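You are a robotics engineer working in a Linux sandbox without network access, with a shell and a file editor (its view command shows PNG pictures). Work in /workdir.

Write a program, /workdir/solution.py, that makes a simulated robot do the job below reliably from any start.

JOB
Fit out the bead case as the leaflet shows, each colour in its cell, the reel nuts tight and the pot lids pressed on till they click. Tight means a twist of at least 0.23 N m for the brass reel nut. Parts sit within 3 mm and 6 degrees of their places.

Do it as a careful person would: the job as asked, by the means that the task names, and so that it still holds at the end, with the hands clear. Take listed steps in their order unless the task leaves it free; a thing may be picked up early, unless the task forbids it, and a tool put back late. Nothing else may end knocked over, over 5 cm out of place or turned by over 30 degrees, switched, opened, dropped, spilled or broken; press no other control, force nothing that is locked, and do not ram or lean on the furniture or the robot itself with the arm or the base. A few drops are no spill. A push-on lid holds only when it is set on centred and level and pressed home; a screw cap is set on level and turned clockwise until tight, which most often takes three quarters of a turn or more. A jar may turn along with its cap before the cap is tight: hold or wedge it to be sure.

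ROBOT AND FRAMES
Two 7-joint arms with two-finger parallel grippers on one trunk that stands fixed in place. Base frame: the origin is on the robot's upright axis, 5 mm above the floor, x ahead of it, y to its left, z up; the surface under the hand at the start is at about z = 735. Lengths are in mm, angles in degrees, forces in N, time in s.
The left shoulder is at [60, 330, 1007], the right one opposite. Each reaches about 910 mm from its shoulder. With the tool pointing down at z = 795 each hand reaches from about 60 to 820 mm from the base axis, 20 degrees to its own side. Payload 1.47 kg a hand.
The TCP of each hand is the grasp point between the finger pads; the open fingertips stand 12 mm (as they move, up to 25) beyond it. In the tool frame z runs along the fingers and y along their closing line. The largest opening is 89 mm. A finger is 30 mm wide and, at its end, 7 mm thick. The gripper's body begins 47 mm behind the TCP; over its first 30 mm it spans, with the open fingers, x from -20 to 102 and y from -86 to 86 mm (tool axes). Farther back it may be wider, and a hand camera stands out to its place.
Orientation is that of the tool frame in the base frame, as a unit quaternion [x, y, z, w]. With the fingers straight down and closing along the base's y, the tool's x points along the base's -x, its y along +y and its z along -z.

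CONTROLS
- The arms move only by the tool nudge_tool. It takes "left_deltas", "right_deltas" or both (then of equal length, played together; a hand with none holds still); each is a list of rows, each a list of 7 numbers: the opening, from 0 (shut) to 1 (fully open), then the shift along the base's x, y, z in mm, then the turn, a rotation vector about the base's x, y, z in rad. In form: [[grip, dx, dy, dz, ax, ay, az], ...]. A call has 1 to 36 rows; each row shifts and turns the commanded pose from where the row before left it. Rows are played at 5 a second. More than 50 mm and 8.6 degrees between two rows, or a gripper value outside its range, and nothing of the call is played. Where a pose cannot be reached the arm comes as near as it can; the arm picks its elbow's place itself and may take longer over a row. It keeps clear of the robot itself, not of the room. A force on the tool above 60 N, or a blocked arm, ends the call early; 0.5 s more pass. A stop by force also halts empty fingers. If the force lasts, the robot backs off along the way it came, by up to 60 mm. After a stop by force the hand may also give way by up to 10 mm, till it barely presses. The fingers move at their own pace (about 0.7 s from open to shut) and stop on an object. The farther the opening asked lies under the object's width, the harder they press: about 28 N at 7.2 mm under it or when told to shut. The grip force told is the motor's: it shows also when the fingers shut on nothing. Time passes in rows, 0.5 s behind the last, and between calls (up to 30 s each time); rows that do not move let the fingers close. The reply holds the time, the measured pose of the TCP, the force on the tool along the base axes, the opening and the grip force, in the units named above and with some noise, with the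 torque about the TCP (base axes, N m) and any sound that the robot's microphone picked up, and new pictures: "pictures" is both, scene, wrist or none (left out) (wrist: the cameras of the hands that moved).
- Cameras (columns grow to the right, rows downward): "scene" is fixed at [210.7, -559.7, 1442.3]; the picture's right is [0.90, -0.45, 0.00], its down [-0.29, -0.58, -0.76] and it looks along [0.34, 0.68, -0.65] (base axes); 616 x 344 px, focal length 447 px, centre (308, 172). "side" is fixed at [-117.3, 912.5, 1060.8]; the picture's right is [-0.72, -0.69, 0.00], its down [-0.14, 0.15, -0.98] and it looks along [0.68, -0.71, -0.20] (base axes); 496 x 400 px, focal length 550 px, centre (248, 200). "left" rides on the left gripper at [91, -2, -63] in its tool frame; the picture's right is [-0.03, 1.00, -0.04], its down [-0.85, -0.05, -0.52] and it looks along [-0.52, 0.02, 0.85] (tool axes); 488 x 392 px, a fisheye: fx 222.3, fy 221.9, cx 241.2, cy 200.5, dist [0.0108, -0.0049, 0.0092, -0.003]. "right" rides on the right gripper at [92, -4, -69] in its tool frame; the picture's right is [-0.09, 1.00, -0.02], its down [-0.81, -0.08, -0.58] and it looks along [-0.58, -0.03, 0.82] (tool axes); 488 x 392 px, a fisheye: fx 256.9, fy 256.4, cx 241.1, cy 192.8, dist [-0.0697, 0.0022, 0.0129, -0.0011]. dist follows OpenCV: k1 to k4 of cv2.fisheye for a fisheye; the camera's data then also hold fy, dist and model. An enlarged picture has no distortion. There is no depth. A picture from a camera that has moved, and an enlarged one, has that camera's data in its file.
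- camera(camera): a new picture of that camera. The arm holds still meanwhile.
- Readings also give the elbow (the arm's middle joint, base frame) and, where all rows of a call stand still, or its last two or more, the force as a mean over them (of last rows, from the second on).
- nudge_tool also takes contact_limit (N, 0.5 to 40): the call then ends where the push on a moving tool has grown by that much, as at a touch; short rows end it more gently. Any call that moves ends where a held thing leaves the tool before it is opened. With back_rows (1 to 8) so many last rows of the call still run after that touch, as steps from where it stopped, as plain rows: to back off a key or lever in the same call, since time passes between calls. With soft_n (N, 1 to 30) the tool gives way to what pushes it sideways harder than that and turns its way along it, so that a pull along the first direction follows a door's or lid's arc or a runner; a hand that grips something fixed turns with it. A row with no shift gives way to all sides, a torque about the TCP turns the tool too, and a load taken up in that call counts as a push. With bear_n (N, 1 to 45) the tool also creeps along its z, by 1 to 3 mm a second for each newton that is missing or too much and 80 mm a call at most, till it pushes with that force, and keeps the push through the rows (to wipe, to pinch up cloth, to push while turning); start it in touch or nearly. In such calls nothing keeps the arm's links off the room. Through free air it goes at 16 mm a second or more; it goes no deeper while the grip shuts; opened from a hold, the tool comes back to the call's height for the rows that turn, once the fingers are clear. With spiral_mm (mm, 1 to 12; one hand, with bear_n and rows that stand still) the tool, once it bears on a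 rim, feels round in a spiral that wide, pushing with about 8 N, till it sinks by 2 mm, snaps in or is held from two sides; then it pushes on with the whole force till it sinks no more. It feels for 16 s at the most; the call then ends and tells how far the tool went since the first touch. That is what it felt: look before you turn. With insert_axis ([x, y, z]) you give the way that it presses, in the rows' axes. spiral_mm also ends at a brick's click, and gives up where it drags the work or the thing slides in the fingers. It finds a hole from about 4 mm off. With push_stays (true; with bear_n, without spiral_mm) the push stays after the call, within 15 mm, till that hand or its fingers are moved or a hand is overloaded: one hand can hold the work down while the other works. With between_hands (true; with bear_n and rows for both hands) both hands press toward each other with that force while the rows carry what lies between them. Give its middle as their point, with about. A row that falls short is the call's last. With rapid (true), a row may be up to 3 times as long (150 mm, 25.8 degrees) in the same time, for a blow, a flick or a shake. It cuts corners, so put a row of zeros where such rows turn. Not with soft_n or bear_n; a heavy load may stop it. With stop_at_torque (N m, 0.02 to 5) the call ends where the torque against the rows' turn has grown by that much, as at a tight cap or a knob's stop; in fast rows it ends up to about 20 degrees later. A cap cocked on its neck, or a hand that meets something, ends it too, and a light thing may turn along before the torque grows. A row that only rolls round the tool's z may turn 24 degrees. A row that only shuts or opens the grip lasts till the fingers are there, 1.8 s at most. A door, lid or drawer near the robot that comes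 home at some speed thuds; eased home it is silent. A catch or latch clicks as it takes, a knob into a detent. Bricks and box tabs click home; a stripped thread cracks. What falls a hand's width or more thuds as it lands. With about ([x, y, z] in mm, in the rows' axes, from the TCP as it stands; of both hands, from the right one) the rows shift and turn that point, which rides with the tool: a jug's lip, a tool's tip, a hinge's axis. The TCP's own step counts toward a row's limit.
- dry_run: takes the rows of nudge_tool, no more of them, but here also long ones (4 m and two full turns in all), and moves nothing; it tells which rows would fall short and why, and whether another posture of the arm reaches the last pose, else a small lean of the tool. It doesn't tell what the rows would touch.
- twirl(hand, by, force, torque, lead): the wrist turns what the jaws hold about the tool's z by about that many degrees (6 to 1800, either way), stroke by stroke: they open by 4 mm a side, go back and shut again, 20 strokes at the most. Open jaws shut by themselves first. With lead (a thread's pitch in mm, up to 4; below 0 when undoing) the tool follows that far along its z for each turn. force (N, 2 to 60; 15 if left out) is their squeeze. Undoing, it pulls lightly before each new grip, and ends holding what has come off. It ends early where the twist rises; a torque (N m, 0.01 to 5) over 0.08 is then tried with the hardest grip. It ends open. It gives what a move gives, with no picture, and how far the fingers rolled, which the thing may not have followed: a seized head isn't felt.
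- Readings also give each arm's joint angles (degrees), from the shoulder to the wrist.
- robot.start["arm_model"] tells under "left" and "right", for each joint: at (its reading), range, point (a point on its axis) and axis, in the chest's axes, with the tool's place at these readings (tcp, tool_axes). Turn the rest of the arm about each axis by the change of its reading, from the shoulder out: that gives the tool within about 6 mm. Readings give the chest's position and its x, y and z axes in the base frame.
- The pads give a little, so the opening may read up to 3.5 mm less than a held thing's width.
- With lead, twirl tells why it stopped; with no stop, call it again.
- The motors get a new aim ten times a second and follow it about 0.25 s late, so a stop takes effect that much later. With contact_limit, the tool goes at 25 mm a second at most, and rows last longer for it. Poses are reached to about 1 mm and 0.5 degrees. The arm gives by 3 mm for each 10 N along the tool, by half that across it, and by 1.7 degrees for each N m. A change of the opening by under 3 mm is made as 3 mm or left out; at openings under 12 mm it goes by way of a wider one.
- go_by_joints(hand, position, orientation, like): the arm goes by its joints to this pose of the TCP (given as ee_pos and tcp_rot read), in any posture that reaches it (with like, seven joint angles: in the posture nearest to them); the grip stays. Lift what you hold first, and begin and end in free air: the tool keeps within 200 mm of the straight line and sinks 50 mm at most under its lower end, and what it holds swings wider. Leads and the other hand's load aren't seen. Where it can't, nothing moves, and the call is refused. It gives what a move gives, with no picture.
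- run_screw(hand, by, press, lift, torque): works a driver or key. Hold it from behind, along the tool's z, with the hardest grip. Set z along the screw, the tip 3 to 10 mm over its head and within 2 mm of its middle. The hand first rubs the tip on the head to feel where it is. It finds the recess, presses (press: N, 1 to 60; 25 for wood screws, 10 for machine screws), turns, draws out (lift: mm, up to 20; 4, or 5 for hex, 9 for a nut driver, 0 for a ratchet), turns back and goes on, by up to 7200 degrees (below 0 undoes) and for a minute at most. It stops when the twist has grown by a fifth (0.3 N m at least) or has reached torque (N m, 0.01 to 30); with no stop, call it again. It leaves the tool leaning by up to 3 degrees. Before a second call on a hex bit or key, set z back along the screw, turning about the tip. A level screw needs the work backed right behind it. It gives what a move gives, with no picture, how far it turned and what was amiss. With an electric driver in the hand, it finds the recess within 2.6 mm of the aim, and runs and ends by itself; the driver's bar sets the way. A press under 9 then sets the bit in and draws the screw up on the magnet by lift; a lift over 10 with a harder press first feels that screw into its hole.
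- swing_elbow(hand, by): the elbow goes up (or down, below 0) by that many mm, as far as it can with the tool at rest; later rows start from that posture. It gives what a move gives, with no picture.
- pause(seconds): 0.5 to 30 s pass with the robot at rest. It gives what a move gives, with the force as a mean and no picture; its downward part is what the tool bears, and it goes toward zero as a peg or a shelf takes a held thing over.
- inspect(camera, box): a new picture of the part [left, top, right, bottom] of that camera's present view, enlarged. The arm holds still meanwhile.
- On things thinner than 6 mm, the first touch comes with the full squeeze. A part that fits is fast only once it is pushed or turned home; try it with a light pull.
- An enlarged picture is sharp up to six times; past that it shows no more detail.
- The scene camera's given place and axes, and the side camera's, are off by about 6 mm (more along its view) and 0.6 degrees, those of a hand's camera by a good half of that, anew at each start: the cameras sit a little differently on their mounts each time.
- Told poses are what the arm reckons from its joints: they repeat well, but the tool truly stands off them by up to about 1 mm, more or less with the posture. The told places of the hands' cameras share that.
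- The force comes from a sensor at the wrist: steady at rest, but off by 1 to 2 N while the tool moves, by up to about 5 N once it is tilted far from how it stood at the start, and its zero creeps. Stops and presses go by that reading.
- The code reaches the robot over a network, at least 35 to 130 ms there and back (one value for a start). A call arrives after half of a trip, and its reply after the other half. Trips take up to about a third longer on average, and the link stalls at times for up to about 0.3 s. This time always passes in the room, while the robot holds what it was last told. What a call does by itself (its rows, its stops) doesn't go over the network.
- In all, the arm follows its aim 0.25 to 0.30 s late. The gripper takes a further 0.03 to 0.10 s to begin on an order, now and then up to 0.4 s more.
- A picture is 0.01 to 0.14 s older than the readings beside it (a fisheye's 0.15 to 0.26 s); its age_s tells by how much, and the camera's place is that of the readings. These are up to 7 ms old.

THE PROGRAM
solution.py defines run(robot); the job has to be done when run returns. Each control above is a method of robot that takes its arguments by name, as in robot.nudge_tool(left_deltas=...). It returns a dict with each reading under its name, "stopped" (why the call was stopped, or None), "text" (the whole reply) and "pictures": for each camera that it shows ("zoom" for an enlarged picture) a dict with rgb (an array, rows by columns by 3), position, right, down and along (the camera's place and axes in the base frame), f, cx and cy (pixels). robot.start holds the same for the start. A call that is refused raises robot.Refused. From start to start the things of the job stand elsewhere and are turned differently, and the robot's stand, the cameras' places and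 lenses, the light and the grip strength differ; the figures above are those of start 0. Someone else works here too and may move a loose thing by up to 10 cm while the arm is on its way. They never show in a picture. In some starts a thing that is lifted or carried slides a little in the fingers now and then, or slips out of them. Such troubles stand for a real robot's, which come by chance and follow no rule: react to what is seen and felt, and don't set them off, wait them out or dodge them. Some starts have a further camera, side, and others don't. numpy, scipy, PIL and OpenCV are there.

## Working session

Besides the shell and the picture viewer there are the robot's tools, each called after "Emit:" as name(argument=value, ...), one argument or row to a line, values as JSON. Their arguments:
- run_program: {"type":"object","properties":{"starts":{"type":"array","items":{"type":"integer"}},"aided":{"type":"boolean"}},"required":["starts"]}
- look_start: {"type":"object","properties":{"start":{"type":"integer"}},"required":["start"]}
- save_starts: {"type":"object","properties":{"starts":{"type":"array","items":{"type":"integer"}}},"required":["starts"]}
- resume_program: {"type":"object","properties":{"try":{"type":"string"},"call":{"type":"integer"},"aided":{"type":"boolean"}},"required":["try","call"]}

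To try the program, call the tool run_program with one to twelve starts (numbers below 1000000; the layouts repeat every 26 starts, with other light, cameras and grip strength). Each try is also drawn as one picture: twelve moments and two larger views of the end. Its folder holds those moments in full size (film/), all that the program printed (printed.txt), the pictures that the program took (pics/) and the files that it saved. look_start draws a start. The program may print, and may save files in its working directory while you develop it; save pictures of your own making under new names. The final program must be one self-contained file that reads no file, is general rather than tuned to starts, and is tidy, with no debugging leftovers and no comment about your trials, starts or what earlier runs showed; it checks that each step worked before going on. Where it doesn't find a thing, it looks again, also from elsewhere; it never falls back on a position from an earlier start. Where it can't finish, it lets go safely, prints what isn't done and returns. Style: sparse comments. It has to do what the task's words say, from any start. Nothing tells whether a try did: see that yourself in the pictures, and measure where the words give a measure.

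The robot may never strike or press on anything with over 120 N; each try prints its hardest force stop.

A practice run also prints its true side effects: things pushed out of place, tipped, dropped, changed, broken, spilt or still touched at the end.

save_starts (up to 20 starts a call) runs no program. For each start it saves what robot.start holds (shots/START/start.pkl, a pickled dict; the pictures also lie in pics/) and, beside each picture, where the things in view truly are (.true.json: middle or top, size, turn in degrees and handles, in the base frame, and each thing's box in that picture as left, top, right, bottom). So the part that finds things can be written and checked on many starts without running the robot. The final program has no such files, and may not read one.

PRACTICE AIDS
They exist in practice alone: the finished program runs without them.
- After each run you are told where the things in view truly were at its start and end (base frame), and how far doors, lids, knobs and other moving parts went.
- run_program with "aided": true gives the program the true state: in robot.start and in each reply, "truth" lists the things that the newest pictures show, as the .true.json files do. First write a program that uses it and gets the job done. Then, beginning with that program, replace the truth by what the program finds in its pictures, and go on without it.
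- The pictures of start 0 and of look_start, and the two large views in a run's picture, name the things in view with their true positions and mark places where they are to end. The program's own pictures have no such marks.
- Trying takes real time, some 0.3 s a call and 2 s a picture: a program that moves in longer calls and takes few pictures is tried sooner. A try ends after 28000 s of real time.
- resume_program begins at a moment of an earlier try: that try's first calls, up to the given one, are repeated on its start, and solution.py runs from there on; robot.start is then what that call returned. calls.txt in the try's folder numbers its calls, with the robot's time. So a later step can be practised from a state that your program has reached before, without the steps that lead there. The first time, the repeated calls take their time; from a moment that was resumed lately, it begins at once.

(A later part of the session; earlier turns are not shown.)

```bash
cd /workdir && wc -l src/*.py && cat src/h_job.py
```

```text
  142 src/a_base.py
  201 src/b_hand.py
  101 src/c_edges.py
  116 src/c_shapes.py
  168 src/d_find.py
   70 src/e_leaflet.py
  242 src/f_bench.py
  189 src/g_plan.py
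  555 src/h_job.py
 1784 total


ENTRY = {'long divider': RIM, 'short divider': RIM, 'reel': POST_TIP, 'nut': POST_TIP + 8,
         'pot': FLOOR + HEIGHT['pot'] - 20, 'lid': FLOOR + HEIGHT['pot']}
HOVER, TRAVEL, CARRY = 100, 175, 88
SEATED, TIGHT = 0.14, 0.3
VANTAGES = [0, 0, 0], [30, 50, -20], [-30, -50, -20]
MEETING = np.array([430., 0, 1010])
SEARCH = np.vstack([0 * UP, circle(6), 1.9 * circle(10)])


class Job:
    def __init__(self, robot):
        self.robot, self.hands = robot, [Hand(robot, 'left'), Hand(robot, 'right')]
        self.bench = self.planner = self.steps = None
        self.surveys = 0

    def travel(self, hand, pos, axes):
        """Takes hand over everything to a pose, or as near over it as it reaches."""
        for other in self.hands:
            if other is not hand:
                self.park(other)
        floor = self.bench.level + (CARRY - hand.axes[2] @ hand.hold[0] if hand.load else TRAVEL) if self.bench else 0
        if norm(flat(pos - hand.pos)) < 50:
            floor = min(floor, max(pos[2], hand.pos[2]))
        via = [hand.within_reach(np.array([*p[:2], floor]), a) for p, a in (hand.aim, (pos, axes)) if p[2] < floor - 5]
        hand.go(*hand.within_reach(pos, axes), via=via)

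    def rise(self, hand):
        if hand.pos[2] < 1000:
            hand.shift(hand.within_reach(np.array([*hand.pos[:2], 1000]), hand.axes)[0] - hand.pos, 40)

    def park(self, hand):
        if not hand.parked:
            self.rise(hand)
            hand.park()

    def look_over_table(self):
        """Pictures of the whole table, from other places each time."""
        views, elsewhere = [], VANTAGES[self.surveys % len(VANTAGES)]
        self.surveys += 1
        for hand in self.hands:
            for x, y, lean in ((340, 480, 16), (340, 290, 16), (340, 100, 16), (560, 100, 28), (560, 290, 28), (560, 480, 28)):
                self.travel(hand, np.array([x, y * hand.side, 1100.]) + elsewhere, tool(0, lean))
                for aside in (-20, 20):
                    rays = np.c_[np.tan(np.radians([[8, aside], [-42, aside], [-17, aside - 25], [-17, aside + 25]])), [1] * 4]
                    views.append(hand.look(hand.pos + (hand.lens_pos + 300 * rays) @ hand.axes.T))
        return views

    def look_at(self, hand, part, margin):
        rim = self.bench.outline(part)
        return hand.look(np.vstack([points + margin * out for out in circle(8)
                                    for points in (rim, rim + part.pos - self.bench.top(part))]))

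    def circle_case(self, hand):
        views, case = [], self.bench.case
        for height, twists in ((290, (-120, 0, 120)), (180, (120, 0, -120))):
            for twist in twists:
                self.travel(hand, case.pos + height * UP, tool(bearing(case.pos - hand.shoulder) + twist))
                views.append(self.look_at(hand, case, 25))
        return views

    def feel_level(self, hand):
        """The table's height by a touch of the shut fingers on a bare spot near the case."""
        bench = self.bench
        probe = Part('nut', bench.case.pos)
        places = self.planner.resting_places(hand, probe, 0, hand)
        if not places:
            raise Lost('there is no bare spot on the table')
        _, there, heading = min(places, key=lambda place: place[0] + norm(place[1].pos - probe.pos) / 10)
        hand.jaw = 0
        self.travel(hand, there.pos + (fingertip(0) + 14) * UP, tool(heading))
        hand.feel(hand.pos - 25 * UP, 0.8, 2)
        height = hand.pos[2] - fingertip(0)
        hand.shift(40 * UP, 15)
        if abs(height - bench.level) > 5:
            raise Lost('the table is not where the pictures show it')
        return height

    def get_bearings(self):
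        for hand in self.hands:
            self.park(hand)
        overview = self.look_over_table()
        self.bench = bench = Bench(overview)
        self.planner = Planner(bench, self.hands)
        views = overview + [view for hand in self.hands[::-1] for view in self.circle_case(hand)]
        bench.calibrate(views, self.hands)
        points = triangulate(overview)
        bench.leaflet = Leaflet(overview, points, bench.level)
        if bench.leaflet.colours is None:
            raise Lost('the plan on the leaflet is not to be seen')
        bench.clutter = spot_clutter(overview, TABLE_MIDDLE + bench.level * UP, TABLE_HALF)
        bench.calibrate(views, self.hands, [self.feel_level(hand) for hand in self.hands])
        bench.take_stock(overview)
        bench.note_strange(points)
        self.steps = list_steps(bench.leaflet)

    def grip(self, hand, part, lean, heading, gap=PICK_GAP):
        """Looks at part from two heights and shuts the fingers on it."""
        bench, width = self.bench, self.bench.scale * part.size[1]
        hand.jaw = width + PICK_GAP + 10
        pos, axes = self.planner.grasp(part, heading, lean, hand.side)
        self.travel(hand, pos + HOVER * UP, axes)
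        views = [self.look_at(hand, part, 20)]
        turn = 2 * (not part.round)
        if not bench.refine(part, views, [2, 2, 0.1, 0, 0, turn], (4, 2.5, 1.5, 1)):
            raise Lost(f'the {part.kind} is not where it was')
        hand.jaw = width + gap
        pos, axes = self.planner.grasp(part, heading, lean, hand.side)
        tips = pos + corners([-15, 15], [-width / 2, width / 2], [fingertip(width)]) @ axes.T
        above = (bench.outline(part)[:, 2].max() + 7 - tips[:, 2].min()) * UP
        hand.go(pos + above, axes, via=[(pos + above + 30 * UP, axes)])
        views.append(self.look_at(hand, part, 12))
        if not bench.refine(copy(part), views[1:], [1, 1, 1, 0, 0, turn]) or not bench.refine(part, views, [2, 2, 0.6, 0, 0, turn]):
            raise Lost(f'the {part.kind} is not where it was')
        pos, axes = self.planner.grasp(part, heading, lean, hand.side)
        hand.ease(pos + above - 5 * UP, axes)
        if part.size[2] == THICKNESS:
            hand.feel(pos - (4 + width / 2 * abs(part.axes[2, 1])) * UP, 0.7, 2)
            hand.let_up()
            hand.shift((fingertip(width) - fingertip(hand.opening) + 0.5) * UP, 2)
        elif not hand.lower(pos[2], 2):
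            raise Blocked(part)
        hand.jaws(max(width - 9, 0))
        if abs(hand.opening - width) > 3:
            raise Blocked(part)

    def pick(self, hand, part, lean, heading):
        self.grip(hand, part, lean, heading)
        self.bench.remove(part)
        hand.load, hand.load_width, hand.origin, start = part, hand.opening, [(hand.pos, hand.axes)], hand.pos
        up = (UP if isinstance(part, Fallen) else part.axes[:, 2]) @ hand.axes
        hand.hold = (part.pos - hand.pos) @ hand.axes * [1, 0, 1], tool(0, np.degrees(np.arctan2(up[0], -up[2]))).T
        hand.play([(3 * UP, STILL[1])] * 2 + [STILL] * 2)
        if hand.force[2] < -2.2:
            hand.shift(start - hand.aim[0], 3)
            self.let_go(hand)
            raise Lost(f'the {part.kind} does not come up freely')
        hand.shift(30 * UP, 10)

    def see_load(self, hand, view):
        """Measures how the load sits in the fingers."""
        part, (pos, axes, _) = hand.load, view.tool
        part.pos, part.axes = pos + axes @ hand.hold[0], axes @ hand.hold[1]
        expected, refine = part.pos, self.bench.refine
        if part.kind in HALF_LENGTH:
            steady = refine(part, [view], [5, 0.5, 0.1, 0, 0, 0], (8, 4, 2, 1)) and norm(part.pos - expected) < 3.2
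        else:
            slid = [there for there, leeway in ((copy(part), [6, 0.5, 0.1]), (copy(part), [0.1, 0.5, 6]))
                    if refine(there, [view], leeway + [0, 0, 0], (8, 6, 4, 2, 1))]
            steady = refine(part, [view], [2, 0.5, 0.1, 0, 0, 0]) or slid or part.kind == 'pot'
            part.pos = max([part, *slid], key=lambda there: there.share + 0.15 * (there is part)).pos
        if not steady:
            raise Trouble(f'the {part.kind} has shifted in the fingers')
        hand.hold = (part.pos - pos) @ axes, axes.T @ part.axes

    def holding_at(self, hand, there, heading):
        """The tool's pose that holds its load where there stands."""
        if there.kind in HALF_LENGTH:
            heading += wrap(bearing(there.axes[:, 0]) - heading, 180)
        axes = rz(heading) @ hand.hold[1].T
        return there.pos - axes @ hand.hold[0], axes

    def let_go(self, hand):
        hand.let_up()
        part, hand.load = hand.load, None
        part.pos, part.axes = hand.pos + hand.axes @ hand.hold[0], hand.axes @ hand.hold[1]
        self.withdraw(hand)
        return part

    def withdraw(self, hand):
        hand.let_up()
        if hand.jaw < hand.opening - 2:
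            hand.jaws(max(hand.opening + RELEASE_GAP, 13))
        hand.shift(35 * UP, 9)

    def set_down(self, hand, taker):
        """Stands the load in the open within the taker's reach, or else back where it came from."""
        places = self.planner.resting_places(hand, hand.load, hand.lean(), taker)
        for pos, axes in [self.holding_at(hand, there, heading) for _, there, heading in places] + hand.origin:
            self.travel(hand, pos + CARRY * UP, axes)
            hand.go(pos + 60 * UP, axes)
            if hand.feel(pos + 8 * UP, 5):
                hand.feel(pos - 8 * UP, 1, 2)
                part = self.let_go(hand)
                self.bench.loose.append(moved(part, [*part.pos[:2], self.bench.level], bearing(part.axes[:, 0])))
                return
            hand.shift(30 * UP, 10)
        raise Trouble(f'there is no free place for the {hand.load.kind}')

    def hold_out(self, giver):
        """Holds a fallen part with its top toward the other hand; gives level axes whose x points that way."""
        fallen, toward = giver.load, rz(-90 * giver.side)
        backward = fallen.round or giver.axes[:, 0] @ fallen.axes[:, 0] < 0
        axes = rz(90 * (fallen.kind in HALF_LENGTH) + 180 * backward) @ giver.hold[1].T
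        twist = giver.twist(MEETING, attitude(toward @ axes)[0])
        toward = rz(np.clip(twist, -115, 115) - twist) @ toward
        lying = toward @ spin([0, -90 * fallen.round, 0])
        self.rise(giver)
        giver.go(MEETING - lying @ (self.bench.scale * fallen.size[2] / 2 * UP + axes @ giver.hold[0]), toward @ axes)
        giver.point(lying @ axes[:, 2])
        return toward

    def hand_over(self, giver, taker):
        """Sets a fallen part right: the taker reaches in level, takes it by its top and turns it upright."""
        fallen, scale, toward = giver.load, self.bench.scale, self.hold_out(giver)
        standing = toward @ spin([0, 90, 0]) @ rz(90 * giver.side * (fallen.kind not in ROLLING))
        part, ahead = moved(fallen, 0 * UP), toward[:, 0]
        width, (grip, upright) = scale * part.size[1], self.planner.grasp(part, 0, 0)
        grip += 3 * (part.kind == 'nut') * UP
        pos, axes = MEETING + standing @ (grip - scale * part.size[2] / 2 * UP), standing @ upright
        taker.jaw = width + 24
        taker.go(pos + 280 * ahead, spin(-90 * toward[:, 1]) @ axes)
        taker.point(-ahead)
        for distance, pace in ((60, 35), (28, 10)):
            taker.play([(STILL[0], turn_between(taker.axes, axes))])
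            taker.shift(pos + distance * ahead - taker.pos, pace)
        if not taker.feel(pos) and norm(taker.pos - pos) > 4:
            taker.shift(150 * ahead, 30)
            raise Trouble(f'the {part.kind} is in the way of the other hand')
        taker.jaws(max(width - 9, 0))
        if not width - 2.5 < taker.opening < width + 10:
            taker.jaws(width + 24)
            taker.shift(150 * ahead, 30)
            raise Trouble(f'the other hand has missed the {part.kind}')
        giver.load = None
        giver.jaws(giver.opening + 16)
        giver.shift(-45 * giver.axes[:, 2], 9)
        taker.load, taker.load_width, taker.origin = part, min(taker.opening, width), []
        taker.hold = -grip @ upright, upright.T
        taker.shift(200 * ahead, 35)
        for hand in self.hands:
            hand.point(-UP)

    def look_with_load(self, hand, there, margin):
        load = moved(hand.load, hand.pos + hand.axes @ hand.hold[0], attitude(hand.axes)[0])
        rim = self.bench.outline(load)
        rim = rim[(rim - hand.pos) @ hand.axes[:, 0] > -30]
        around = self.bench.outline(there)[::3]
        return hand.look(np.vstack([rim + 6 * out for out in circle(8)] + [around + margin * out for out in circle(8)]))

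    def line_up(self, hand, step):
        """Brings the load just over its place; gives the tool's pose for having it home."""
        bench, part = self.bench, hand.load
        lean = min(LEANS, key=lambda a: abs(a - hand.lean()))
        for _ in range(3):
            cost, heading = self.planner.ways_in(part, step).get((hand, lean), (np.inf, 0))
            if cost == np.inf:
                raise Trouble(f'the {hand.name} hand can no longer reach the place')
            goal = self.planner.goal(part, step)
            if part.kind == 'nut':
                heading = bearing(goal.pos - hand.shoulder) + 130
            pos, axes = self.holding_at(hand, goal, heading)
            self.travel(hand, pos + (CARRY + 15 - bench.scale * step.seat[2]) * UP, axes)
            views = [self.look_with_load(hand, goal, 110 if part.kind in RADIUS else 75)]
            self.see_load(hand, views[0])
            bench.find_case(views)
            if norm(self.planner.goal(part, step).pos - goal.pos) < 12:
                break
        pos, axes = self.holding_at(hand, self.aim_for(part, step), heading)
        above = (bench.scale * (ENTRY[part.kind] - step.seat[2]) + 8) * UP
        hand.go(pos + above, axes, via=[(pos + above + 25 * UP, axes)])
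        views.append(self.look_with_load(hand, goal, 60))
        self.see_load(hand, views[1])
        if not bench.refine(copy(bench.case), views[1:], [1, 1, 1, 0, 0, 0.3]):
            raise Trouble('the case has moved')
        bench.find_case(views)
        return self.holding_at(hand, self.aim_for(part, step), heading)

    def aim_for(self, part, step):
        goal = self.planner.goal(part, step)
        if part.kind == 'lid':
            goal.pos[:2] = self.bench.fitted_at('pot', goal.pos).pos[:2]
        return goal

    def put_in(self, hand, step):
        """Lowers the load into its place; where it is held up, it tries the spots round about."""
        kind, scale = step.kind, self.bench.scale
        home, axes = self.line_up(hand, step)
        height = scale * (ENTRY[kind] - step.seat[2]) + 2
        deepest = self.planner.drop(kind, attitude(axes)[1])
        enough = {'reel': height - 14, 'lid': 3}.get(kind, 9)
        if kind == 'nut':
            height = scale * (POST_TIP - step.seat[2]) + 2
            deepest, enough = height - NUT_SINK - 5, height - NUT_SINK + 0.5
        hand.snapped = False
        for offset in SEARCH * (1 if kind == 'nut' else 1.4):
            hand.ease(home + offset @ rz(attitude(axes)[0]).T + height * UP, axes)
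            hand.lower(home[2] + deepest, 3 if kind in ('nut', 'lid') else 6)
            if hand.pos[2] < home[2] + enough:
                break
            hand.let_up()
            height = hand.pos[2] - home[2] + 1
            hand.shift(5 * UP, 5)
        else:
            hand.shift(45 * UP, 8)
            raise Trouble(f'the {kind} does not go in')
        if kind in HALF_LENGTH:
            self.bench.case.pos += 0.8 * flat(hand.pos - home)
        if kind == 'nut':
            hand.roll(-270, 23, -THREAD_PITCH)
        step.part, step.hand = self.let_go(hand), hand

    def rest_on(self, hand, point, axes, force):
        """Sets the shut fingers on a point and bears down."""
        pos, hand.jaw = touching(point, axes), 0
        hand.go(pos + 8 * UP, axes, via=[(pos + 25 * UP, axes)])
        hand.ease(pos + 3 * UP, axes)
        if hand.shift(-12 * UP, 1, contact_limit=2):
            raise Trouble('the fingers found nothing to press on')
        hand.bear(force)

    def pressing_axes(self, hand, point, heading):
        return next((axes for axes in [tool(heading)] + [tool(bearing(point - hand.shoulder), lean) for lean in LEANS]
                     if hand.slack(point + 50 * UP, axes) > 0), tool(heading))

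    def press_on(self, hand, point, force):
        self.rest_on(hand, point, self.pressing_axes(hand, point, attitude(hand.axes)[0]), force)
        self.withdraw(hand)

    def drag(self, part):
        """Draws a part into the open under the shut fingertips."""
        top, hand = self.bench.top(part), self.nearest_hand(part)
        axes, by = self.pressing_axes(hand, top, bearing(top - hand.shoulder)), self.planner.way_out(hand, part)
        top[2], hand.jaw = self.bench.outline(part)[:, 2].max(), 0
        self.travel(hand, touching(top, axes) + CARRY * UP, axes)
        if hand.feel(touching(top, axes) + 5 * UP, 5) and not hand.shift((part.pos[2] - top[2] - 6) * UP, 1, contact_limit=2):
            hand.shift(by, 3, bear_n=3)
        self.withdraw(hand)

    def nearest_hand(self, part):
        return max(self.hands, key=lambda hand: hand.slack(part.pos, tool(0)))

    def off_seat(self, step, least_share=0):
        """Looks at a part that has been let go in its place; gives how far it is from sitting right."""
        bench, hand, part = self.bench, step.hand, step.part
        goal = self.planner.goal(part, step)
        heading = bearing(goal.pos - hand.shoulder) if hand.parked else attitude(hand.axes)[0]
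        if part.kind in HALF_LENGTH:
            heading = min(bearing(goal.axes[:, 0]) + [-90, 90], key=lambda a: abs(hand.twist(goal.pos, a)))
        hand.jaw = 70
        self.travel(hand, np.array([*goal.pos[:2], bench.level + 125]), tool(heading))
        views = [self.look_at(hand, goal, 60)]
        bench.find_case(views)
        goal = self.planner.goal(part, step)
        leeway = {'reel': [0.5, 0.5, 3, 0, 0, 0], 'nut': [0.3, 0.3, 3, 0, 0, 0], 'pot': [2, 2, 0, 0, 0, 0],
                  'lid': [2, 2, 0.5, 2, 2, 0]}.get(part.kind, [0.3, 0.3, 3, 0, 2, 0])
        tries = [moved(goal, goal.pos + rise * UP, bearing(goal.axes[:, 0]))
                 for rise in range(0, {'reel': 45, 'nut': 10, 'pot': 1, 'lid': 1}.get(part.kind, 30), 4)]
        tries = [there for there in tries if bench.refine(there, views, leeway) and there.share >= least_share]
        if not tries:
            raise Lost(f'the {part.kind} is not in its place')
        step.part = max(tries, key=lambda there: there.share - norm(there.pos - goal.pos) / 100)
        return norm(bench.outline(step.part) - bench.outline(goal), axis=1).max()

    def make_fast(self, step):
        """Sees to it that a part sits right, and screws or presses it home."""
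        bench, off = self.bench, self.off_seat(step)
        if step.kind == 'nut' and not step.fast:
            self.screw_down(step)
            step.fast, off = True, self.off_seat(step)
        elif step.kind == 'lid' and not step.fast:
            self.press_on(step.hand, bench.top(step.part), 52)
            if not step.hand.snapped:
                raise Misfit('the lid has not clicked')
            step.fast, off = True, self.off_seat(step)
        elif step.kind in HALF_LENGTH and off > 2.2:
            self.press_on(step.hand, bench.top(step.part), 15)
            off = self.off_seat(step)
        if off > {'pot': 2.3, 'lid': 1.6}.get(step.kind, np.inf):
            self.centre(step)
            off = self.off_seat(step)
        if off > 2.8:
            raise Misfit(f'the {step.kind} does not sit in its place')

    def centre(self, step):
        """Shifts a pot, with or without its lid, to the middle of its cell."""
        (cost, heading), (hand, lean) = min(((way, how) for how, way in self.planner.ways_in(step.part, step).items()),
                                            key=lambda pair: pair[0][0] + 5 * pair[1][0].parked)
        if cost < np.inf:
            self.grip(hand, step.part, lean, heading, RELEASE_GAP + 2)
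            pos, axes = hand.pos + flat(self.planner.goal(step.part, step).pos - step.part.pos), hand.axes
            hand.shift(4 * UP, 2)
            hand.ease(pos + 1.5 * UP, axes)
            hand.lower(pos[2], 2)
            self.withdraw(hand)
            step.hand = hand

    def screw_down(self, step):
        """One hand holds the case while the other turns the nut, stroke by stroke, till it is tight."""
        braces = self.planner.braces(step.part)
        if not braces:
            raise Trouble('no hand can hold the case')
        hand, holder, point, axes = braces[min(8 * step.failures, len(braces) - 1)]
        step.hand, outward = hand, bearing(step.part.pos - hand.shoulder)
        self.grip(hand, step.part, 0, outward + 135)
        holder.jaw, pos = 0, touching(point, axes)
        holder.go(pos + 45 * UP, axes, via=[(pos + 80 * UP - 100 * axes[:, 2], axes)])
        try:
            self.rest_on(holder, point, axes, 12)
            self.turn_nut(hand, holder, self.planner.grasp(self.planner.goal(step.part, step), 0, 0)[0][2])
        finally:
            self.withdraw(hand)
            self.withdraw(holder)
            holder.go(pos + 80 * UP - 100 * axes[:, 2], axes)

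    def turn_nut(self, hand, holder, lowest):
        start, axes, width, turned, seated = hand.pos, hand.axes, hand.opening, 0, False
        for _ in range(16):
            hand.shift(-3 * hand.give(), 3)
            if seated and self.tighten(hand):
                return
            stroke = 140 + hand.twist(hand.pos, attitude(hand.axes)[0])
            pace = 23 if hand.pos[2] > lowest + 2 else 14
            seated = not hand.roll(-stroke, pace, -THREAD_PITCH * stroke / 360, stop_at_torque=SEATED)
            stroke = 135 - hand.twist(hand.pos, attitude(hand.axes)[0])
            turned += stroke
            hand.let_up()
            hand.jaws(width + 11)
            hand.aim = hand.pos, hand.axes
            hand.roll(stroke, 23)
            hand.go(np.array([*start[:2], max(start[2] - THREAD_PITCH * turned / 360, lowest) + 0.5]), tool(attitude(axes)[0]))
            if seated:
                holder.bear(12)
            hand.jaws(0 if seated else width - 9)
            if abs(hand.opening - width) > 3:
                raise Lost('the nut is not on its post')
        raise Trouble('the nut does not come tight')

    def tighten(self, hand):
        """Turns on till the wrist feels the twist; where the pads slip short of it, a brisk turn gives them more bite."""
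        twists, most = [0, 0], 0
        while len(twists) < 22 and most < TIGHT:
            hand.roll(-2, 3)
            twists.append(hand.torque[2])
            most = max(most, np.mean(twists[-3:]))
        if SEATED < most < TIGHT:
            hand.roll(-119, 24, stop_at_torque=float(max(TIGHT - twists[-1], 0.1)))
        return most > SEATED

    def do_step(self):
        step = self.steps[0]
        for _ in range(3):
            if step.part is None:
                part = self.planner.part_for(self.steps)
                fallen = isinstance(part, Fallen)
                hand, lean, heading, taker = (self.planner.rescue if fallen else self.planner.plan)(part, step)
                step.tried.append((hand, lean))
                self.pick(hand, part, lean, heading)
                step.taken, step.hand, step.blocked = moved(part, part.pos), hand, []
                if fallen:
                    self.hand_over(hand, taker)
                    hand, taker = taker, taker if part.kind in RADIUS else None
                self.set_down(hand, taker) if taker else self.put_in(hand, step)
        if step.part is None:
            raise Trouble('the part does not get within reach')
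        self.make_fast(step)
        self.bench.settle(step.part)
        self.steps.pop(0)

    def free_hands(self):
        for hand in self.hands:
            if hand.axes[2, 2] > -0.5:
                hand.shift(-100 * flat(hand.axes[:, 2]), 25)
                hand.point(-UP)
        for hand in self.hands:
            if hand.load:
                self.set_down(hand, hand)
            elif not hand.parked:
                self.withdraw(hand)
            self.park(hand)

    def study(self, guess):
        """Looks at a stray part from both its ends; gives it as it truly lies, or None if it isn't there."""
        bench, hand, views = self.bench, self.nearest_hand(guess), []
        hand.jaw = 75
        for twist in sorted(np.clip(hand.twist(guess.pos, bearing(guess.axes[:, 0]) + turn), -140, 140) for turn in (0, 180)):
            self.travel(hand, bench.top(guess) + 120 * UP, tool(bearing(guess.pos - hand.shoulder) + twist))
            views.append(self.look_at(hand, guess, 20))
        if not bench.refine(guess, views, guess.leeway(), MIDDLING):
            return None
        if isinstance(guess, Fallen) and not guess.round:
            turned = copy(guess)
            turned.axes = guess.axes @ rz(180)
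            guess = max(guess, turned, key=lambda part: bench.variation(part, views))
            bench.refine(guess, views, guess.leeway(), MIDDLING)
        return guess

    def seek(self, step, views):
        """Looks for a missing part: first in its own place, then wherever it may have fallen."""
        placed, step.part = step.part, step.part or step.taken
        with suppress(Lost):
            if step.part:
                self.off_seat(step, 0 if placed else SURE[step.kind])
                return
        step.part = placed
        area, seat = (TABLE_MIDDLE, TABLE_HALF), self.bench.in_case(step.seat)
        if step.taken and step.failures % 3:
            area = (step.taken.pos + seat) / 2, abs(step.taken.pos - seat)[:2] / 2 + 200
        step.stray = next(filter(None, map(self.study, self.bench.strays(step.kind, step.hue, views, *area)[:3])), None)
        if step.stray:
            self.bench.loose.append(step.stray)
            step.part, step.fast = None, False

    def recover(self, trouble):
        """Gets ready for another try: frees the hands and looks at what may have changed."""
        self.free_hands()
        if not self.steps:
            return
        bench, step = self.bench, self.steps[0]
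        step.failures += 1
        if isinstance(trouble, Blocked):
            step.blocked.append(trouble.part.end)
            if (trouble.part.size[1] > THICKNESS or len(step.blocked) > 2) and not bench.over_case(trouble.part.pos):
                self.drag(trouble.part)
        if isinstance(trouble, Lost):
            views = self.look_over_table()
            bench.find_case(views)
            bench.take_stock(views)
            if sum(part.kind == step.kind for part in bench.loose) == sum(other.kind == step.kind for other in self.steps):
                step.part, step.fast = None, False
            else:
                self.seek(step, views)
        elif isinstance(trouble, Misfit) and not step.fast:
            bench.loose.append(step.part)
            step.part = None

    def persist(self, action, tries):
        trouble = None
        for _ in range(tries):
            try:
                if trouble:
                    self.recover(trouble)
                action()
                return True
            except (Trouble, self.robot.Refused) as error:
                trouble = error
                print('Setback:', error)
        return False

    def work(self):
        if self.steps or self.persist(self.get_bearings, 3):
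            while self.steps and self.persist(self.do_step, 8):
                pass
        self.persist(self.free_hands, 2)
        if self.steps is None:
            print('Nothing is done: the case or its leaflet was not found.')
        elif self.steps:
            print('Not done:', ', '.join(step.name for step in self.steps))
        else:
            print('The bead case is fitted out.')


def run(robot):
    Job(robot).work()
```

```bash
cd /workdir && cat dev/build.sh && ls dev && grep -n -i "twirl\|torque" runs/024_start26/printed.txt | cut -c1-330 | head -30
```

```text
#!/bin/bash
# build.sh main [run call]
cd /workdir; cat src/*.py dev/wrap.py dev/$1.py > solution.py
if [ -n "$2" ]; then python - "$2" "$3" <<'P'
import sys,pickle,base64
D=pickle.load(open('/workdir/runs/'+sys.argv[1]+'/log.pkl','rb')); n=int(sys.argv[2])
open('/workdir/solution.py','a').write(f"\nSTATE_N={n}\nSTATE={base64.b64encode(D['check'][n])!r}\n")
P
fi
python -m pyflakes solution.py 2>/dev/null | grep -v "STATE\|imported but\|redefinition"; python -c "import ast;ast.parse(open('/workdir/solution.py').read())"
a1.py
a2.py
a3.py
a4.py
at.py
b1.py
b2.py
build.sh
c1.py
cal.py
chk.py
crop.py
dims.py
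dims2.py
e1.py
e10.py
e11.py
e12.py
e13.py
e14.py
e15.py
e16.py
e2.py
e3.py
e4.py
e5.py
e6.py
e7.py
e8.py
e9.py
ed.py
m1.py
m2.py
m3.py
m4.py
m5.py
m6.py
multi.sh
off.py
q1.py
q2.py
q3.py
raw.py
replay.py
score.py
sh.py
shares.py
show.py
slides.py
stat.py
sum.py
t1.py
t2.py
t3.py
t4.py
truth.py
v0.py
wrap.py
x0.py
x1.py
5:twirl 0.2 ['fingers rolled: 1.0', 'strokes: 2', 'stopped: the twist at the wrist rose to the torque asked for'] [-1.2, -0.9, 11.8]
6:twirl 0.24 ['fingers rolled: 20.0', 'strokes: 2', 'stopped: the twist at the wrist rose to the torque asked for'] [-1.1, -1.1, 11.9]
7:twirl 0.28 ['chest axes: [[1.0, 0.0, 0.0003], [0.0, 1.0, 0.0], [-0.0003, 0.0, 1.0]]', 'fingers rolled: 80.0', 'strokes: 2'] [-0.9, -0.8, 11.7]
8:twirl 0.33 ['chest axes: [[1.0, 0.0, 0.0003], [0.0, 1.0, 0.0], [-0.0003, 0.0, 1.0]]', 'fingers rolled: 80.0', 'strokes: 2'] [-0.9, -0.6, 11.8]
```

```bash
cd /workdir && cat src/b_hand.py && cat dev/wrap.py dev/m1.py && cat dev/chk.py
```

```text
STILL = np.zeros(3), np.zeros(3)
STRETCH = 20


class Hand:
    OPEN = 89.
    JOINT_STIFFNESS = np.array([1500, 1500, 1000, 1000, 1000, 800, 800]) * 1e3

    def __init__(self, robot, name):
        self.robot, self.name = robot, name
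        self.side = 1 if name == 'left' else -1
        self.model, self.lens = robot.start['arm_model'][name], robot.start['pictures'][name]
        self.shoulder = np.add(robot.start['chest position'], self.model['point'][0])
        self.mount, self.offsets, self.tint = np.zeros(6), np.zeros(6), None
        self.load, self.load_width, self.hold, self.origin, self.parked = None, 0, None, [], False
        self.tare, self.snapped = np.zeros(6), False
        self.read(robot.start)
        self.aim, self.jaw = (self.pos, self.axes), self.opening
        self.lens_pos = (self.lens['position'] - self.pos) @ self.axes
        self.lens_axes = np.array([self.lens[k] for k in ('right', 'down', 'along')]) @ self.axes

    def read(self, reply):
        def get(key):
            return np.array(reply[f'{self.name}_{key}'], float)
        self.force = get('mean force' if f'{self.name}_mean force' in reply else 'ft_force') - self.tare[:3]
        self.torque, self.opening, self.joints = get('wrist_torque') - self.tare[3:], float(get('opening')), get('joint angles')
        self.pos, self.axes = truly(get('ee_pos'), Rotation.from_quat(get('tcp_rot')).as_matrix(), self.linkage(), self.offsets)
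        self.stopped = reply.get('stopped') or ''
        self.snapped |= any('heard' in line and 'snap' in line for line in reply.get('text', '').splitlines())
        if self.load and ('left the tool' in self.stopped or self.opening < self.load_width - 2.5):
            part, self.load, self.aim = self.load, None, (self.pos, self.axes)
            raise Lost(f'the {part.kind} has slipped out of the fingers')

    def play(self, steps, **options):
        """Plays rows of (shift, turn in degrees) with the jaws as last set; False if they were stopped."""
        self.parked = False
        for i in range(0, len(steps), 36):
            rows = [[float(v) for v in (np.clip(self.jaw / self.OPEN, 0, 1), *shift, *np.radians(turn))]
                    for shift, turn in steps[i:i + 36]]
            self.read(self.robot.nudge_tool(**{f'{self.name}_deltas': rows}, **options))
            if self.stopped:
                self.aim = self.pos, self.axes
                return False
            for shift, turn in steps[i:i + 36]:
                self.aim = self.aim[0] + shift, spin(turn) @ self.aim[1]
        return True

    def rest(self, rows=2):
        self.play([STILL] * rows)

    def jaws(self, opening):
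        self.jaw = opening
        self.rest(1)

    def lean(self):
        """How far the tool leans while its load stands upright."""
        return attitude(self.hold[1].T)[1]

    def twist(self, pos, heading):
        return wrap(heading - bearing(pos - self.shoulder))

    def slack(self, pos, axes):
        """How much farther out than this pose the arm reaches with ease; at a stretch it reaches STRETCH more."""
        wrist = (pos - self.shoulder) @ axes - [0, 0, 247]
        return 622 - np.hypot(wrist[2], norm(wrist[:2]) - 76)

    def within_reach(self, pos, axes):
        outward = flat(pos - 247 * axes[:, 2] - self.shoulder)
        return pos + min(self.slack(pos, axes), 0) * outward / norm(outward), axes

    def linkage(self):
        """A point on each joint's axis, and that axis, as the arm now stands."""
        points, axes = np.array([self.model['point'], self.model['axis']], float)
        for i, angle in enumerate(self.joints - self.model['at']):
            turn = spin(angle * axes[i])
            points[i:], axes[i:] = points[i] + (points[i:] - points[i]) @ turn.T, axes[i:] @ turn.T
        return np.array([points - points[0] + self.shoulder, axes])

    def give(self):
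        """How far the tool gives, along each base axis, for each newton that pushes it up."""
        points, axes = self.linkage()
        levers = np.cross(axes, self.pos - points)
        return levers[:, 2] / self.JOINT_STIFFNESS @ levers + 0.3 * UP

    def path(self, pos, axes, start):
        """Poses along a straight move that eases in and out and keeps the last joint off its dead zone."""
        pos0, axes0 = start
        sweep = self.twist(pos, attitude(axes)[0]) - self.twist(pos0, attitude(axes0)[0])
        sweep += wrap(bearing(pos - self.shoulder) - bearing(pos0 - self.shoulder))
        tilt = turn_between(axes0, rz(-sweep) @ axes)
        rows = max(norm(pos - pos0) / 42, np.hypot(sweep, norm(tilt)) / 8.3)
        shares = np.cumsum([0.5] + [1.] * int(rows) + [0.5, 0.2] if rows > 0.1 else [1])
        return [(pos0 + t * (pos - pos0), rz(t * sweep) @ spin(t * tilt) @ axes0) for t in shares / shares[-1]]

    def go(self, pos, axes, via=()):
        """Moves through free air and makes sure that the tool has arrived."""
        pos = np.array(pos, float)
        for _ in range(3):
            poses = [self.aim]
            for pose in [*via, (pos, axes)]:
                poses += self.path(*pose, poses[-1])
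            if not self.play([(b[0] - a[0], turn_between(a[1], b[1])) for a, b in zip(poses, poses[1:])] + [STILL] * 2):
                raise Trouble(f'the {self.name} hand was stopped on its way')
            via, miss, skew = (), self.pos - pos, turn_between(axes, self.axes)
            if norm(miss) < 2.5 and norm(skew) < 1.2:
                self.aim = pos + 0.3 * miss, spin(0.3 * skew) @ axes
                self.tare, self.force = self.tare + [*self.force, *0.3 * self.torque], 0 * UP
                return
            self.rest()
            self.aim = self.pos, self.axes
        raise Trouble(f'the {self.name} hand does not reach its aim')

    def shift(self, by, pace, **options):
        """A straight move at pace mm a row; False if it was stopped."""
        count = int(norm(by) / pace) + 1
        return self.play([(by / count, STILL[1])] * count, **options)

    def feel(self, pos, pace=2, limit=2.5):
        """Creeps to pos; False if it met something, that is, if it was stopped twice at one spot."""
        stops = [np.full(3, np.inf)]
        while not self.shift(pos - self.aim[0], pace, contact_limit=limit):
            stops.append(self.pos)
            if norm(stops[-1] - stops[-2]) < 1 or len(stops) > 5:
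                return False
        return True

    def ease(self, pos, axes):
        """Sinks the last bit to a pose in small steps, steering out what the joints' friction leaves of an error."""
        for count in range(7):
            miss, skew = pos - self.pos, turn_between(self.axes, axes)
            if count > 1 and norm(miss[:2]) < 0.25 and abs(skew[2]) < 0.2 and norm(skew) < 0.5:
                break
            self.play([(0.8 * flat(miss) + np.clip(miss[2] / 3, -2, 0) * UP, 0.6 * skew)])

    def lower(self, z, force):
        """Sinks to the height z, giving way sideways; False if that force doesn't get the tool there."""
        for _ in range(25):
            if self.pos[2] < z + 0.6 or self.force[2] > force:
                break
            if self.stopped or self.force[2] > 1.2:
                down = 4 * self.give() if self.force[2] > 1.2 else 1.5 * UP
                self.play([(np.clip(0.3 * flat(self.force), -0.7, 0.7) - down, STILL[1])])
            else:
                self.shift((z - self.pos[2]) * UP, 2, contact_limit=2.5)
        return self.pos[2] < z + 0.6

    def roll(self, angle, pace, rise=0, **options):
        count = int(abs(angle) / pace) + 1
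        return self.play([(rise / count * UP, -angle / count * self.aim[1][:, 2])] * count, **options)

    def bear(self, force):
        """From a touch, presses straight down till the force is reached or something snaps home."""
        give, start, loaded, snapped = self.give(), self.pos, 0, self.snapped
        self.rest()
        while self.force[2] < force and start[2] - self.pos[2] < 20 and loaded < 2 * force + 30 and self.snapped == snapped:
            step = float(np.clip(force + 1 - self.force[2], 2, 6))
            sideways = np.clip(flat(0.7 * (start - self.pos) + 0.2 * self.force), -1, 1)
            if not self.play([(sideways - step * give, STILL[1])]):
                break
            loaded += step

    def let_up(self):
        for _ in range(3):
            if self.force[2] > 1:
                self.play([(self.force[2] / 2 * self.give(), STILL[1])] * 2)

    def point(self, direction):
        """Turns the tool on the spot, the shortest way, till the fingers point in that direction."""
        axis = np.cross(self.aim[1][:, 2], direction)
        angle = np.degrees(np.arctan2(norm(axis), self.aim[1][:, 2] @ direction))
        count = int(angle / 6) + 1
        self.play([(STILL[0], angle / count * axis / (norm(axis) + 1e-9))] * count + [STILL] * 2)

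    def park(self):
        """Goes out of the way and, by the joints, into an easy posture."""
        pos, axes = np.array([330., 560. * self.side, 1030.]), tool(40 * self.side)
        if self.pos[2] < 1050:
            with suppress(Trouble):
                self.go(pos + 40 * UP, axes)
        try:
            self.read(self.robot.go_by_joints(hand=self.name, position=pos.tolist(), like=[-40., -20., 0., 135., 0., 65., 0.],
                                              orientation=Rotation.from_matrix(axes).as_quat().tolist()))
        except self.robot.Refused:
            self.go(pos, axes)
        self.aim, self.parked = (self.pos, self.axes), True

    def look(self, points):
        """An enlarged picture from this hand's camera that takes in the points."""
        lens = self.lens
        v = ((points - self.pos) @ self.axes - self.lens_pos) @ self.lens_axes.T
        off_axis = norm(v[:, :2], axis=1) + 1e-9
        angle = np.minimum(np.arctan2(off_axis, v[:, 2]), 1.2)
        radius = angle * np.polyval([*lens['dist'][::-1], 1], angle ** 2)
        size = np.array(lens['rgb'].shape[1::-1])
        pixels = np.clip([lens['cx'], lens['cy']] + v[:, :2] * (radius / off_axis)[:, None] * [lens['f'], lens['fy']], 0, size)
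        half = np.clip(np.ptp(pixels, axis=0).max() / 2, 25, size.min() / 2)
        middle = np.clip((pixels.min(0) + pixels.max(0)) / 2, half, size - half)
        box = np.round([*(middle - half), *(middle + half)]).astype(int).tolist()
        return View(self.robot.inspect(camera=self.name, box=box)['pictures']['zoom'], self)


# ---- dev wrapper ----
import pickle, time, traceback, sys, io, base64, zlib
np.set_printoptions(precision=2, suppress=True, linewidth=250)
LOG=[]; FITS=[]; OUT=open('trace.txt','w'); SPY=[None]; CHECK={}
def say(*a): print(*a,file=OUT); OUT.flush()
def callers(n=3):
    f=sys._getframe(2); names=[]
    while f:
        if isinstance(f.f_locals.get('self'),(Job,Bench,Hand)) and f.f_code.co_name[0]!='<' and f.f_code.co_name not in('play','look','look_at','look_with_load','shift','wrapped'): names.append(f.f_code.co_name)
        f=f.f_back
    return '<'.join(names[:n])
class Spy:
    def __init__(s,robot): s.r=robot; s.start=robot.start; s.Refused=robot.Refused; s.last=robot.start; s.n=0; s.truth=robot.start.get('truth'); SPY[0]=s
    def __getattr__(s,name):
        if name.startswith('__'): raise AttributeError(name)
        def call(**k):
            s.n+=1
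            r=getattr(s.r,name)(**k)
            if 'left_ee_pos' in r:
                s.last=r; c=k.get('hand') or ('left' if 'left_deltas' in k else 'right')
                ax=Rotation.from_quat(r[c+'_tcp_rot']).as_matrix()
                known=('ee_pos','tcp_rot','ft_force','wrist_torque','opening','grip_force','joint angles','elbow','time_s','mean force')
                extra=[l[:150] for l in r['text'].split('\n') if not any(l.split(':')[0].endswith(x) or l.startswith('chest') for x in known) and 'allow a turn' not in l]
                say(f"  #{s.n} t{r['time_s']:.0f} {c[0].upper()} {callers()}",np.array(r[c+'_ee_pos']),np.round(attitude(ax),1),'F',np.array(r[c+'_ft_force']),'T',r[c+'_wrist_torque'][2],'o',r[c+'_opening'],*(['g',r[c+'_grip_force']] if 'jaws' in callers() else []),'q',np.array(r[c+'_joint angles']).astype(int)[[0,2,4,6]],*extra)
            if r.get('truth'): s.truth=r['truth']
            if name=='inspect':
                p=dict(r['pictures']['zoom']); p.pop('rgb'); c=k['camera']
                e=dict(tag=callers(1),n=s.n,t=s.last.get('time_s'),hand=c,pic=p,box=k['box'],truth=r.get('truth'))
                if c in('left','right'): e.update(p=s.last[c+'_ee_pos'],quat=s.last[c+'_tcp_rot'],o=s.last[c+'_opening'],q=s.last[c+'_joint angles'])
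                LOG.append(e)
            return r
        return call
_look=Hand.look
def look(self,points):
    v=_look(self,points); v.n=SPY[0].n; return v
Hand.look=look
_refine=Bench.refine
def wrapped(self,part,views,leeway,*a):
    p0,a0=part.pos.copy(),part.axes.copy(); ok=_refine(self,part,views,leeway,*a); who=callers(2)
    if not who.startswith(('sightings','take_stock')):
        mid=(part.pos+self.top(part))/2
        T=[t for t in SPY[0].truth or [] if t['name'].endswith(part.kind) and norm(mid[:2]-t['centre'][:2])<12]
        say(f'  fit {who} {part.kind}',[v.n for v in views][-3:],f'share {part.share:.2f}','d',(part.pos-p0)@a0,turn_between(a0,part.axes)@a0,'at',part.pos,*(['ERR',np.r_[mid[:2]-T[0]['centre'][:2],part.pos[2]-T[0]['foot_top_z'][0]]] if T else []))
    FITS.append(dict(who=who,kind=part.kind,views=[v.n for v in views],p0=p0,a0=a0,pos=part.pos.copy(),axes=part.axes.copy(),colour=part.colour,share=part.share,leeway=leeway,case=(self.case.pos.copy(),self.case.axes.copy())))
    return ok
Bench.refine=wrapped
class Pk(pickle.Pickler):
    def persistent_id(s,o):
        if isinstance(o,Spy): return 'robot'
        if isinstance(o,type) and globals().get(o.__name__) is o and o.__module__==__name__: return o.__name__
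        if isinstance(o,np.ndarray) and o.dtype==np.uint8 and o.ndim==3: return o.shape
class Up(pickle.Unpickler):
    def persistent_load(s,i): return SPY[0] if i=='robot' else np.zeros(i,np.uint8) if isinstance(i,tuple) else globals()[i]
def checkpoint(job):
    b=io.BytesIO(); Pk(b).dump(job); CHECK[SPY[0].n]=zlib.compress(b.getvalue())
def run(robot):
    spy=Spy(robot); job=None
    try:
        if 'STATE' in globals():
            job=Up(io.BytesIO(zlib.decompress(base64.b64decode(STATE)))).load(); spy.n=STATE_N
            for h in job.hands: h.__dict__.setdefault('offsets',np.zeros(6))
        else: job=Job(spy)
        main(job)
    except Exception: say(traceback.format_exc()); print(traceback.format_exc()[-400:])
    finally:
        pickle.dump(dict(start=robot.start,log=LOG,fits=FITS,check=CHECK,mounts={h.name:h.mount for h in job.hands},offsets={h.name:h.offsets for h in job.hands},tints={h.name:h.tint for h in job.hands},scale=job.bench and job.bench.scale),open('log.pkl','wb'))
_do=Job.do_step
def do_step(self):
    checkpoint(self); say('STEP',self.steps[0].name,SPY[0].n); _do(self)
Job.do_step=do_step
_rec=Job.recover
def recover(self,e):
    say('TROUBLE',type(e).__name__,e); _rec(self,e)
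    if self.bench: say('loose',[(p.kind,p.pos.round()) for p in self.bench.loose])
Job.recover=recover
_gb=Job.get_bearings
def get_bearings(self):
    _gb(self); b=self.bench
    say('case',b.case.pos,bearing(b.case.axes[:,0]),b.scale,[h.mount for h in self.hands])
    say('loose',[(p.kind,p.pos.round()) for p in b.loose])
Job.get_bearings=get_bearings
def main(job):
    job.work()
    print('t',SPY[0].last['time_s'],'calls',SPY[0].n)
import sys,glob,re,numpy as np
for run in sorted(sum((glob.glob(f'/workdir/runs/{a}_start*') for a in sys.argv[1:]),[])):
    L=open(run+'/trace.txt').read().split('\n'); T=[]; cur=[]; brisk=[]
    for l in L:
        if 'roll<tighten' in l:
            cur.append(float(re.search(r' T (\S+)',l).group(1)))
            if len(cur)==21: brisk.append(('stop' if 'stopped' in l else 'slip'))
        elif cur: T.append(round(float(np.convolve(cur[:20],np.ones(3)/3).max()),2)); cur=[]
    F=max(np.linalg.norm(np.array(m.split(),float)) for l in L for m in re.findall(r' F \[([^]]*)\]',l))
    print(run[-12:],'torque',T,brisk,'snaps',sum('snap' in l for l in L),'Fmax',round(F),'thuds',sum('thud' in l for l in L),'crack',sum('crack' in l for l in L))
```

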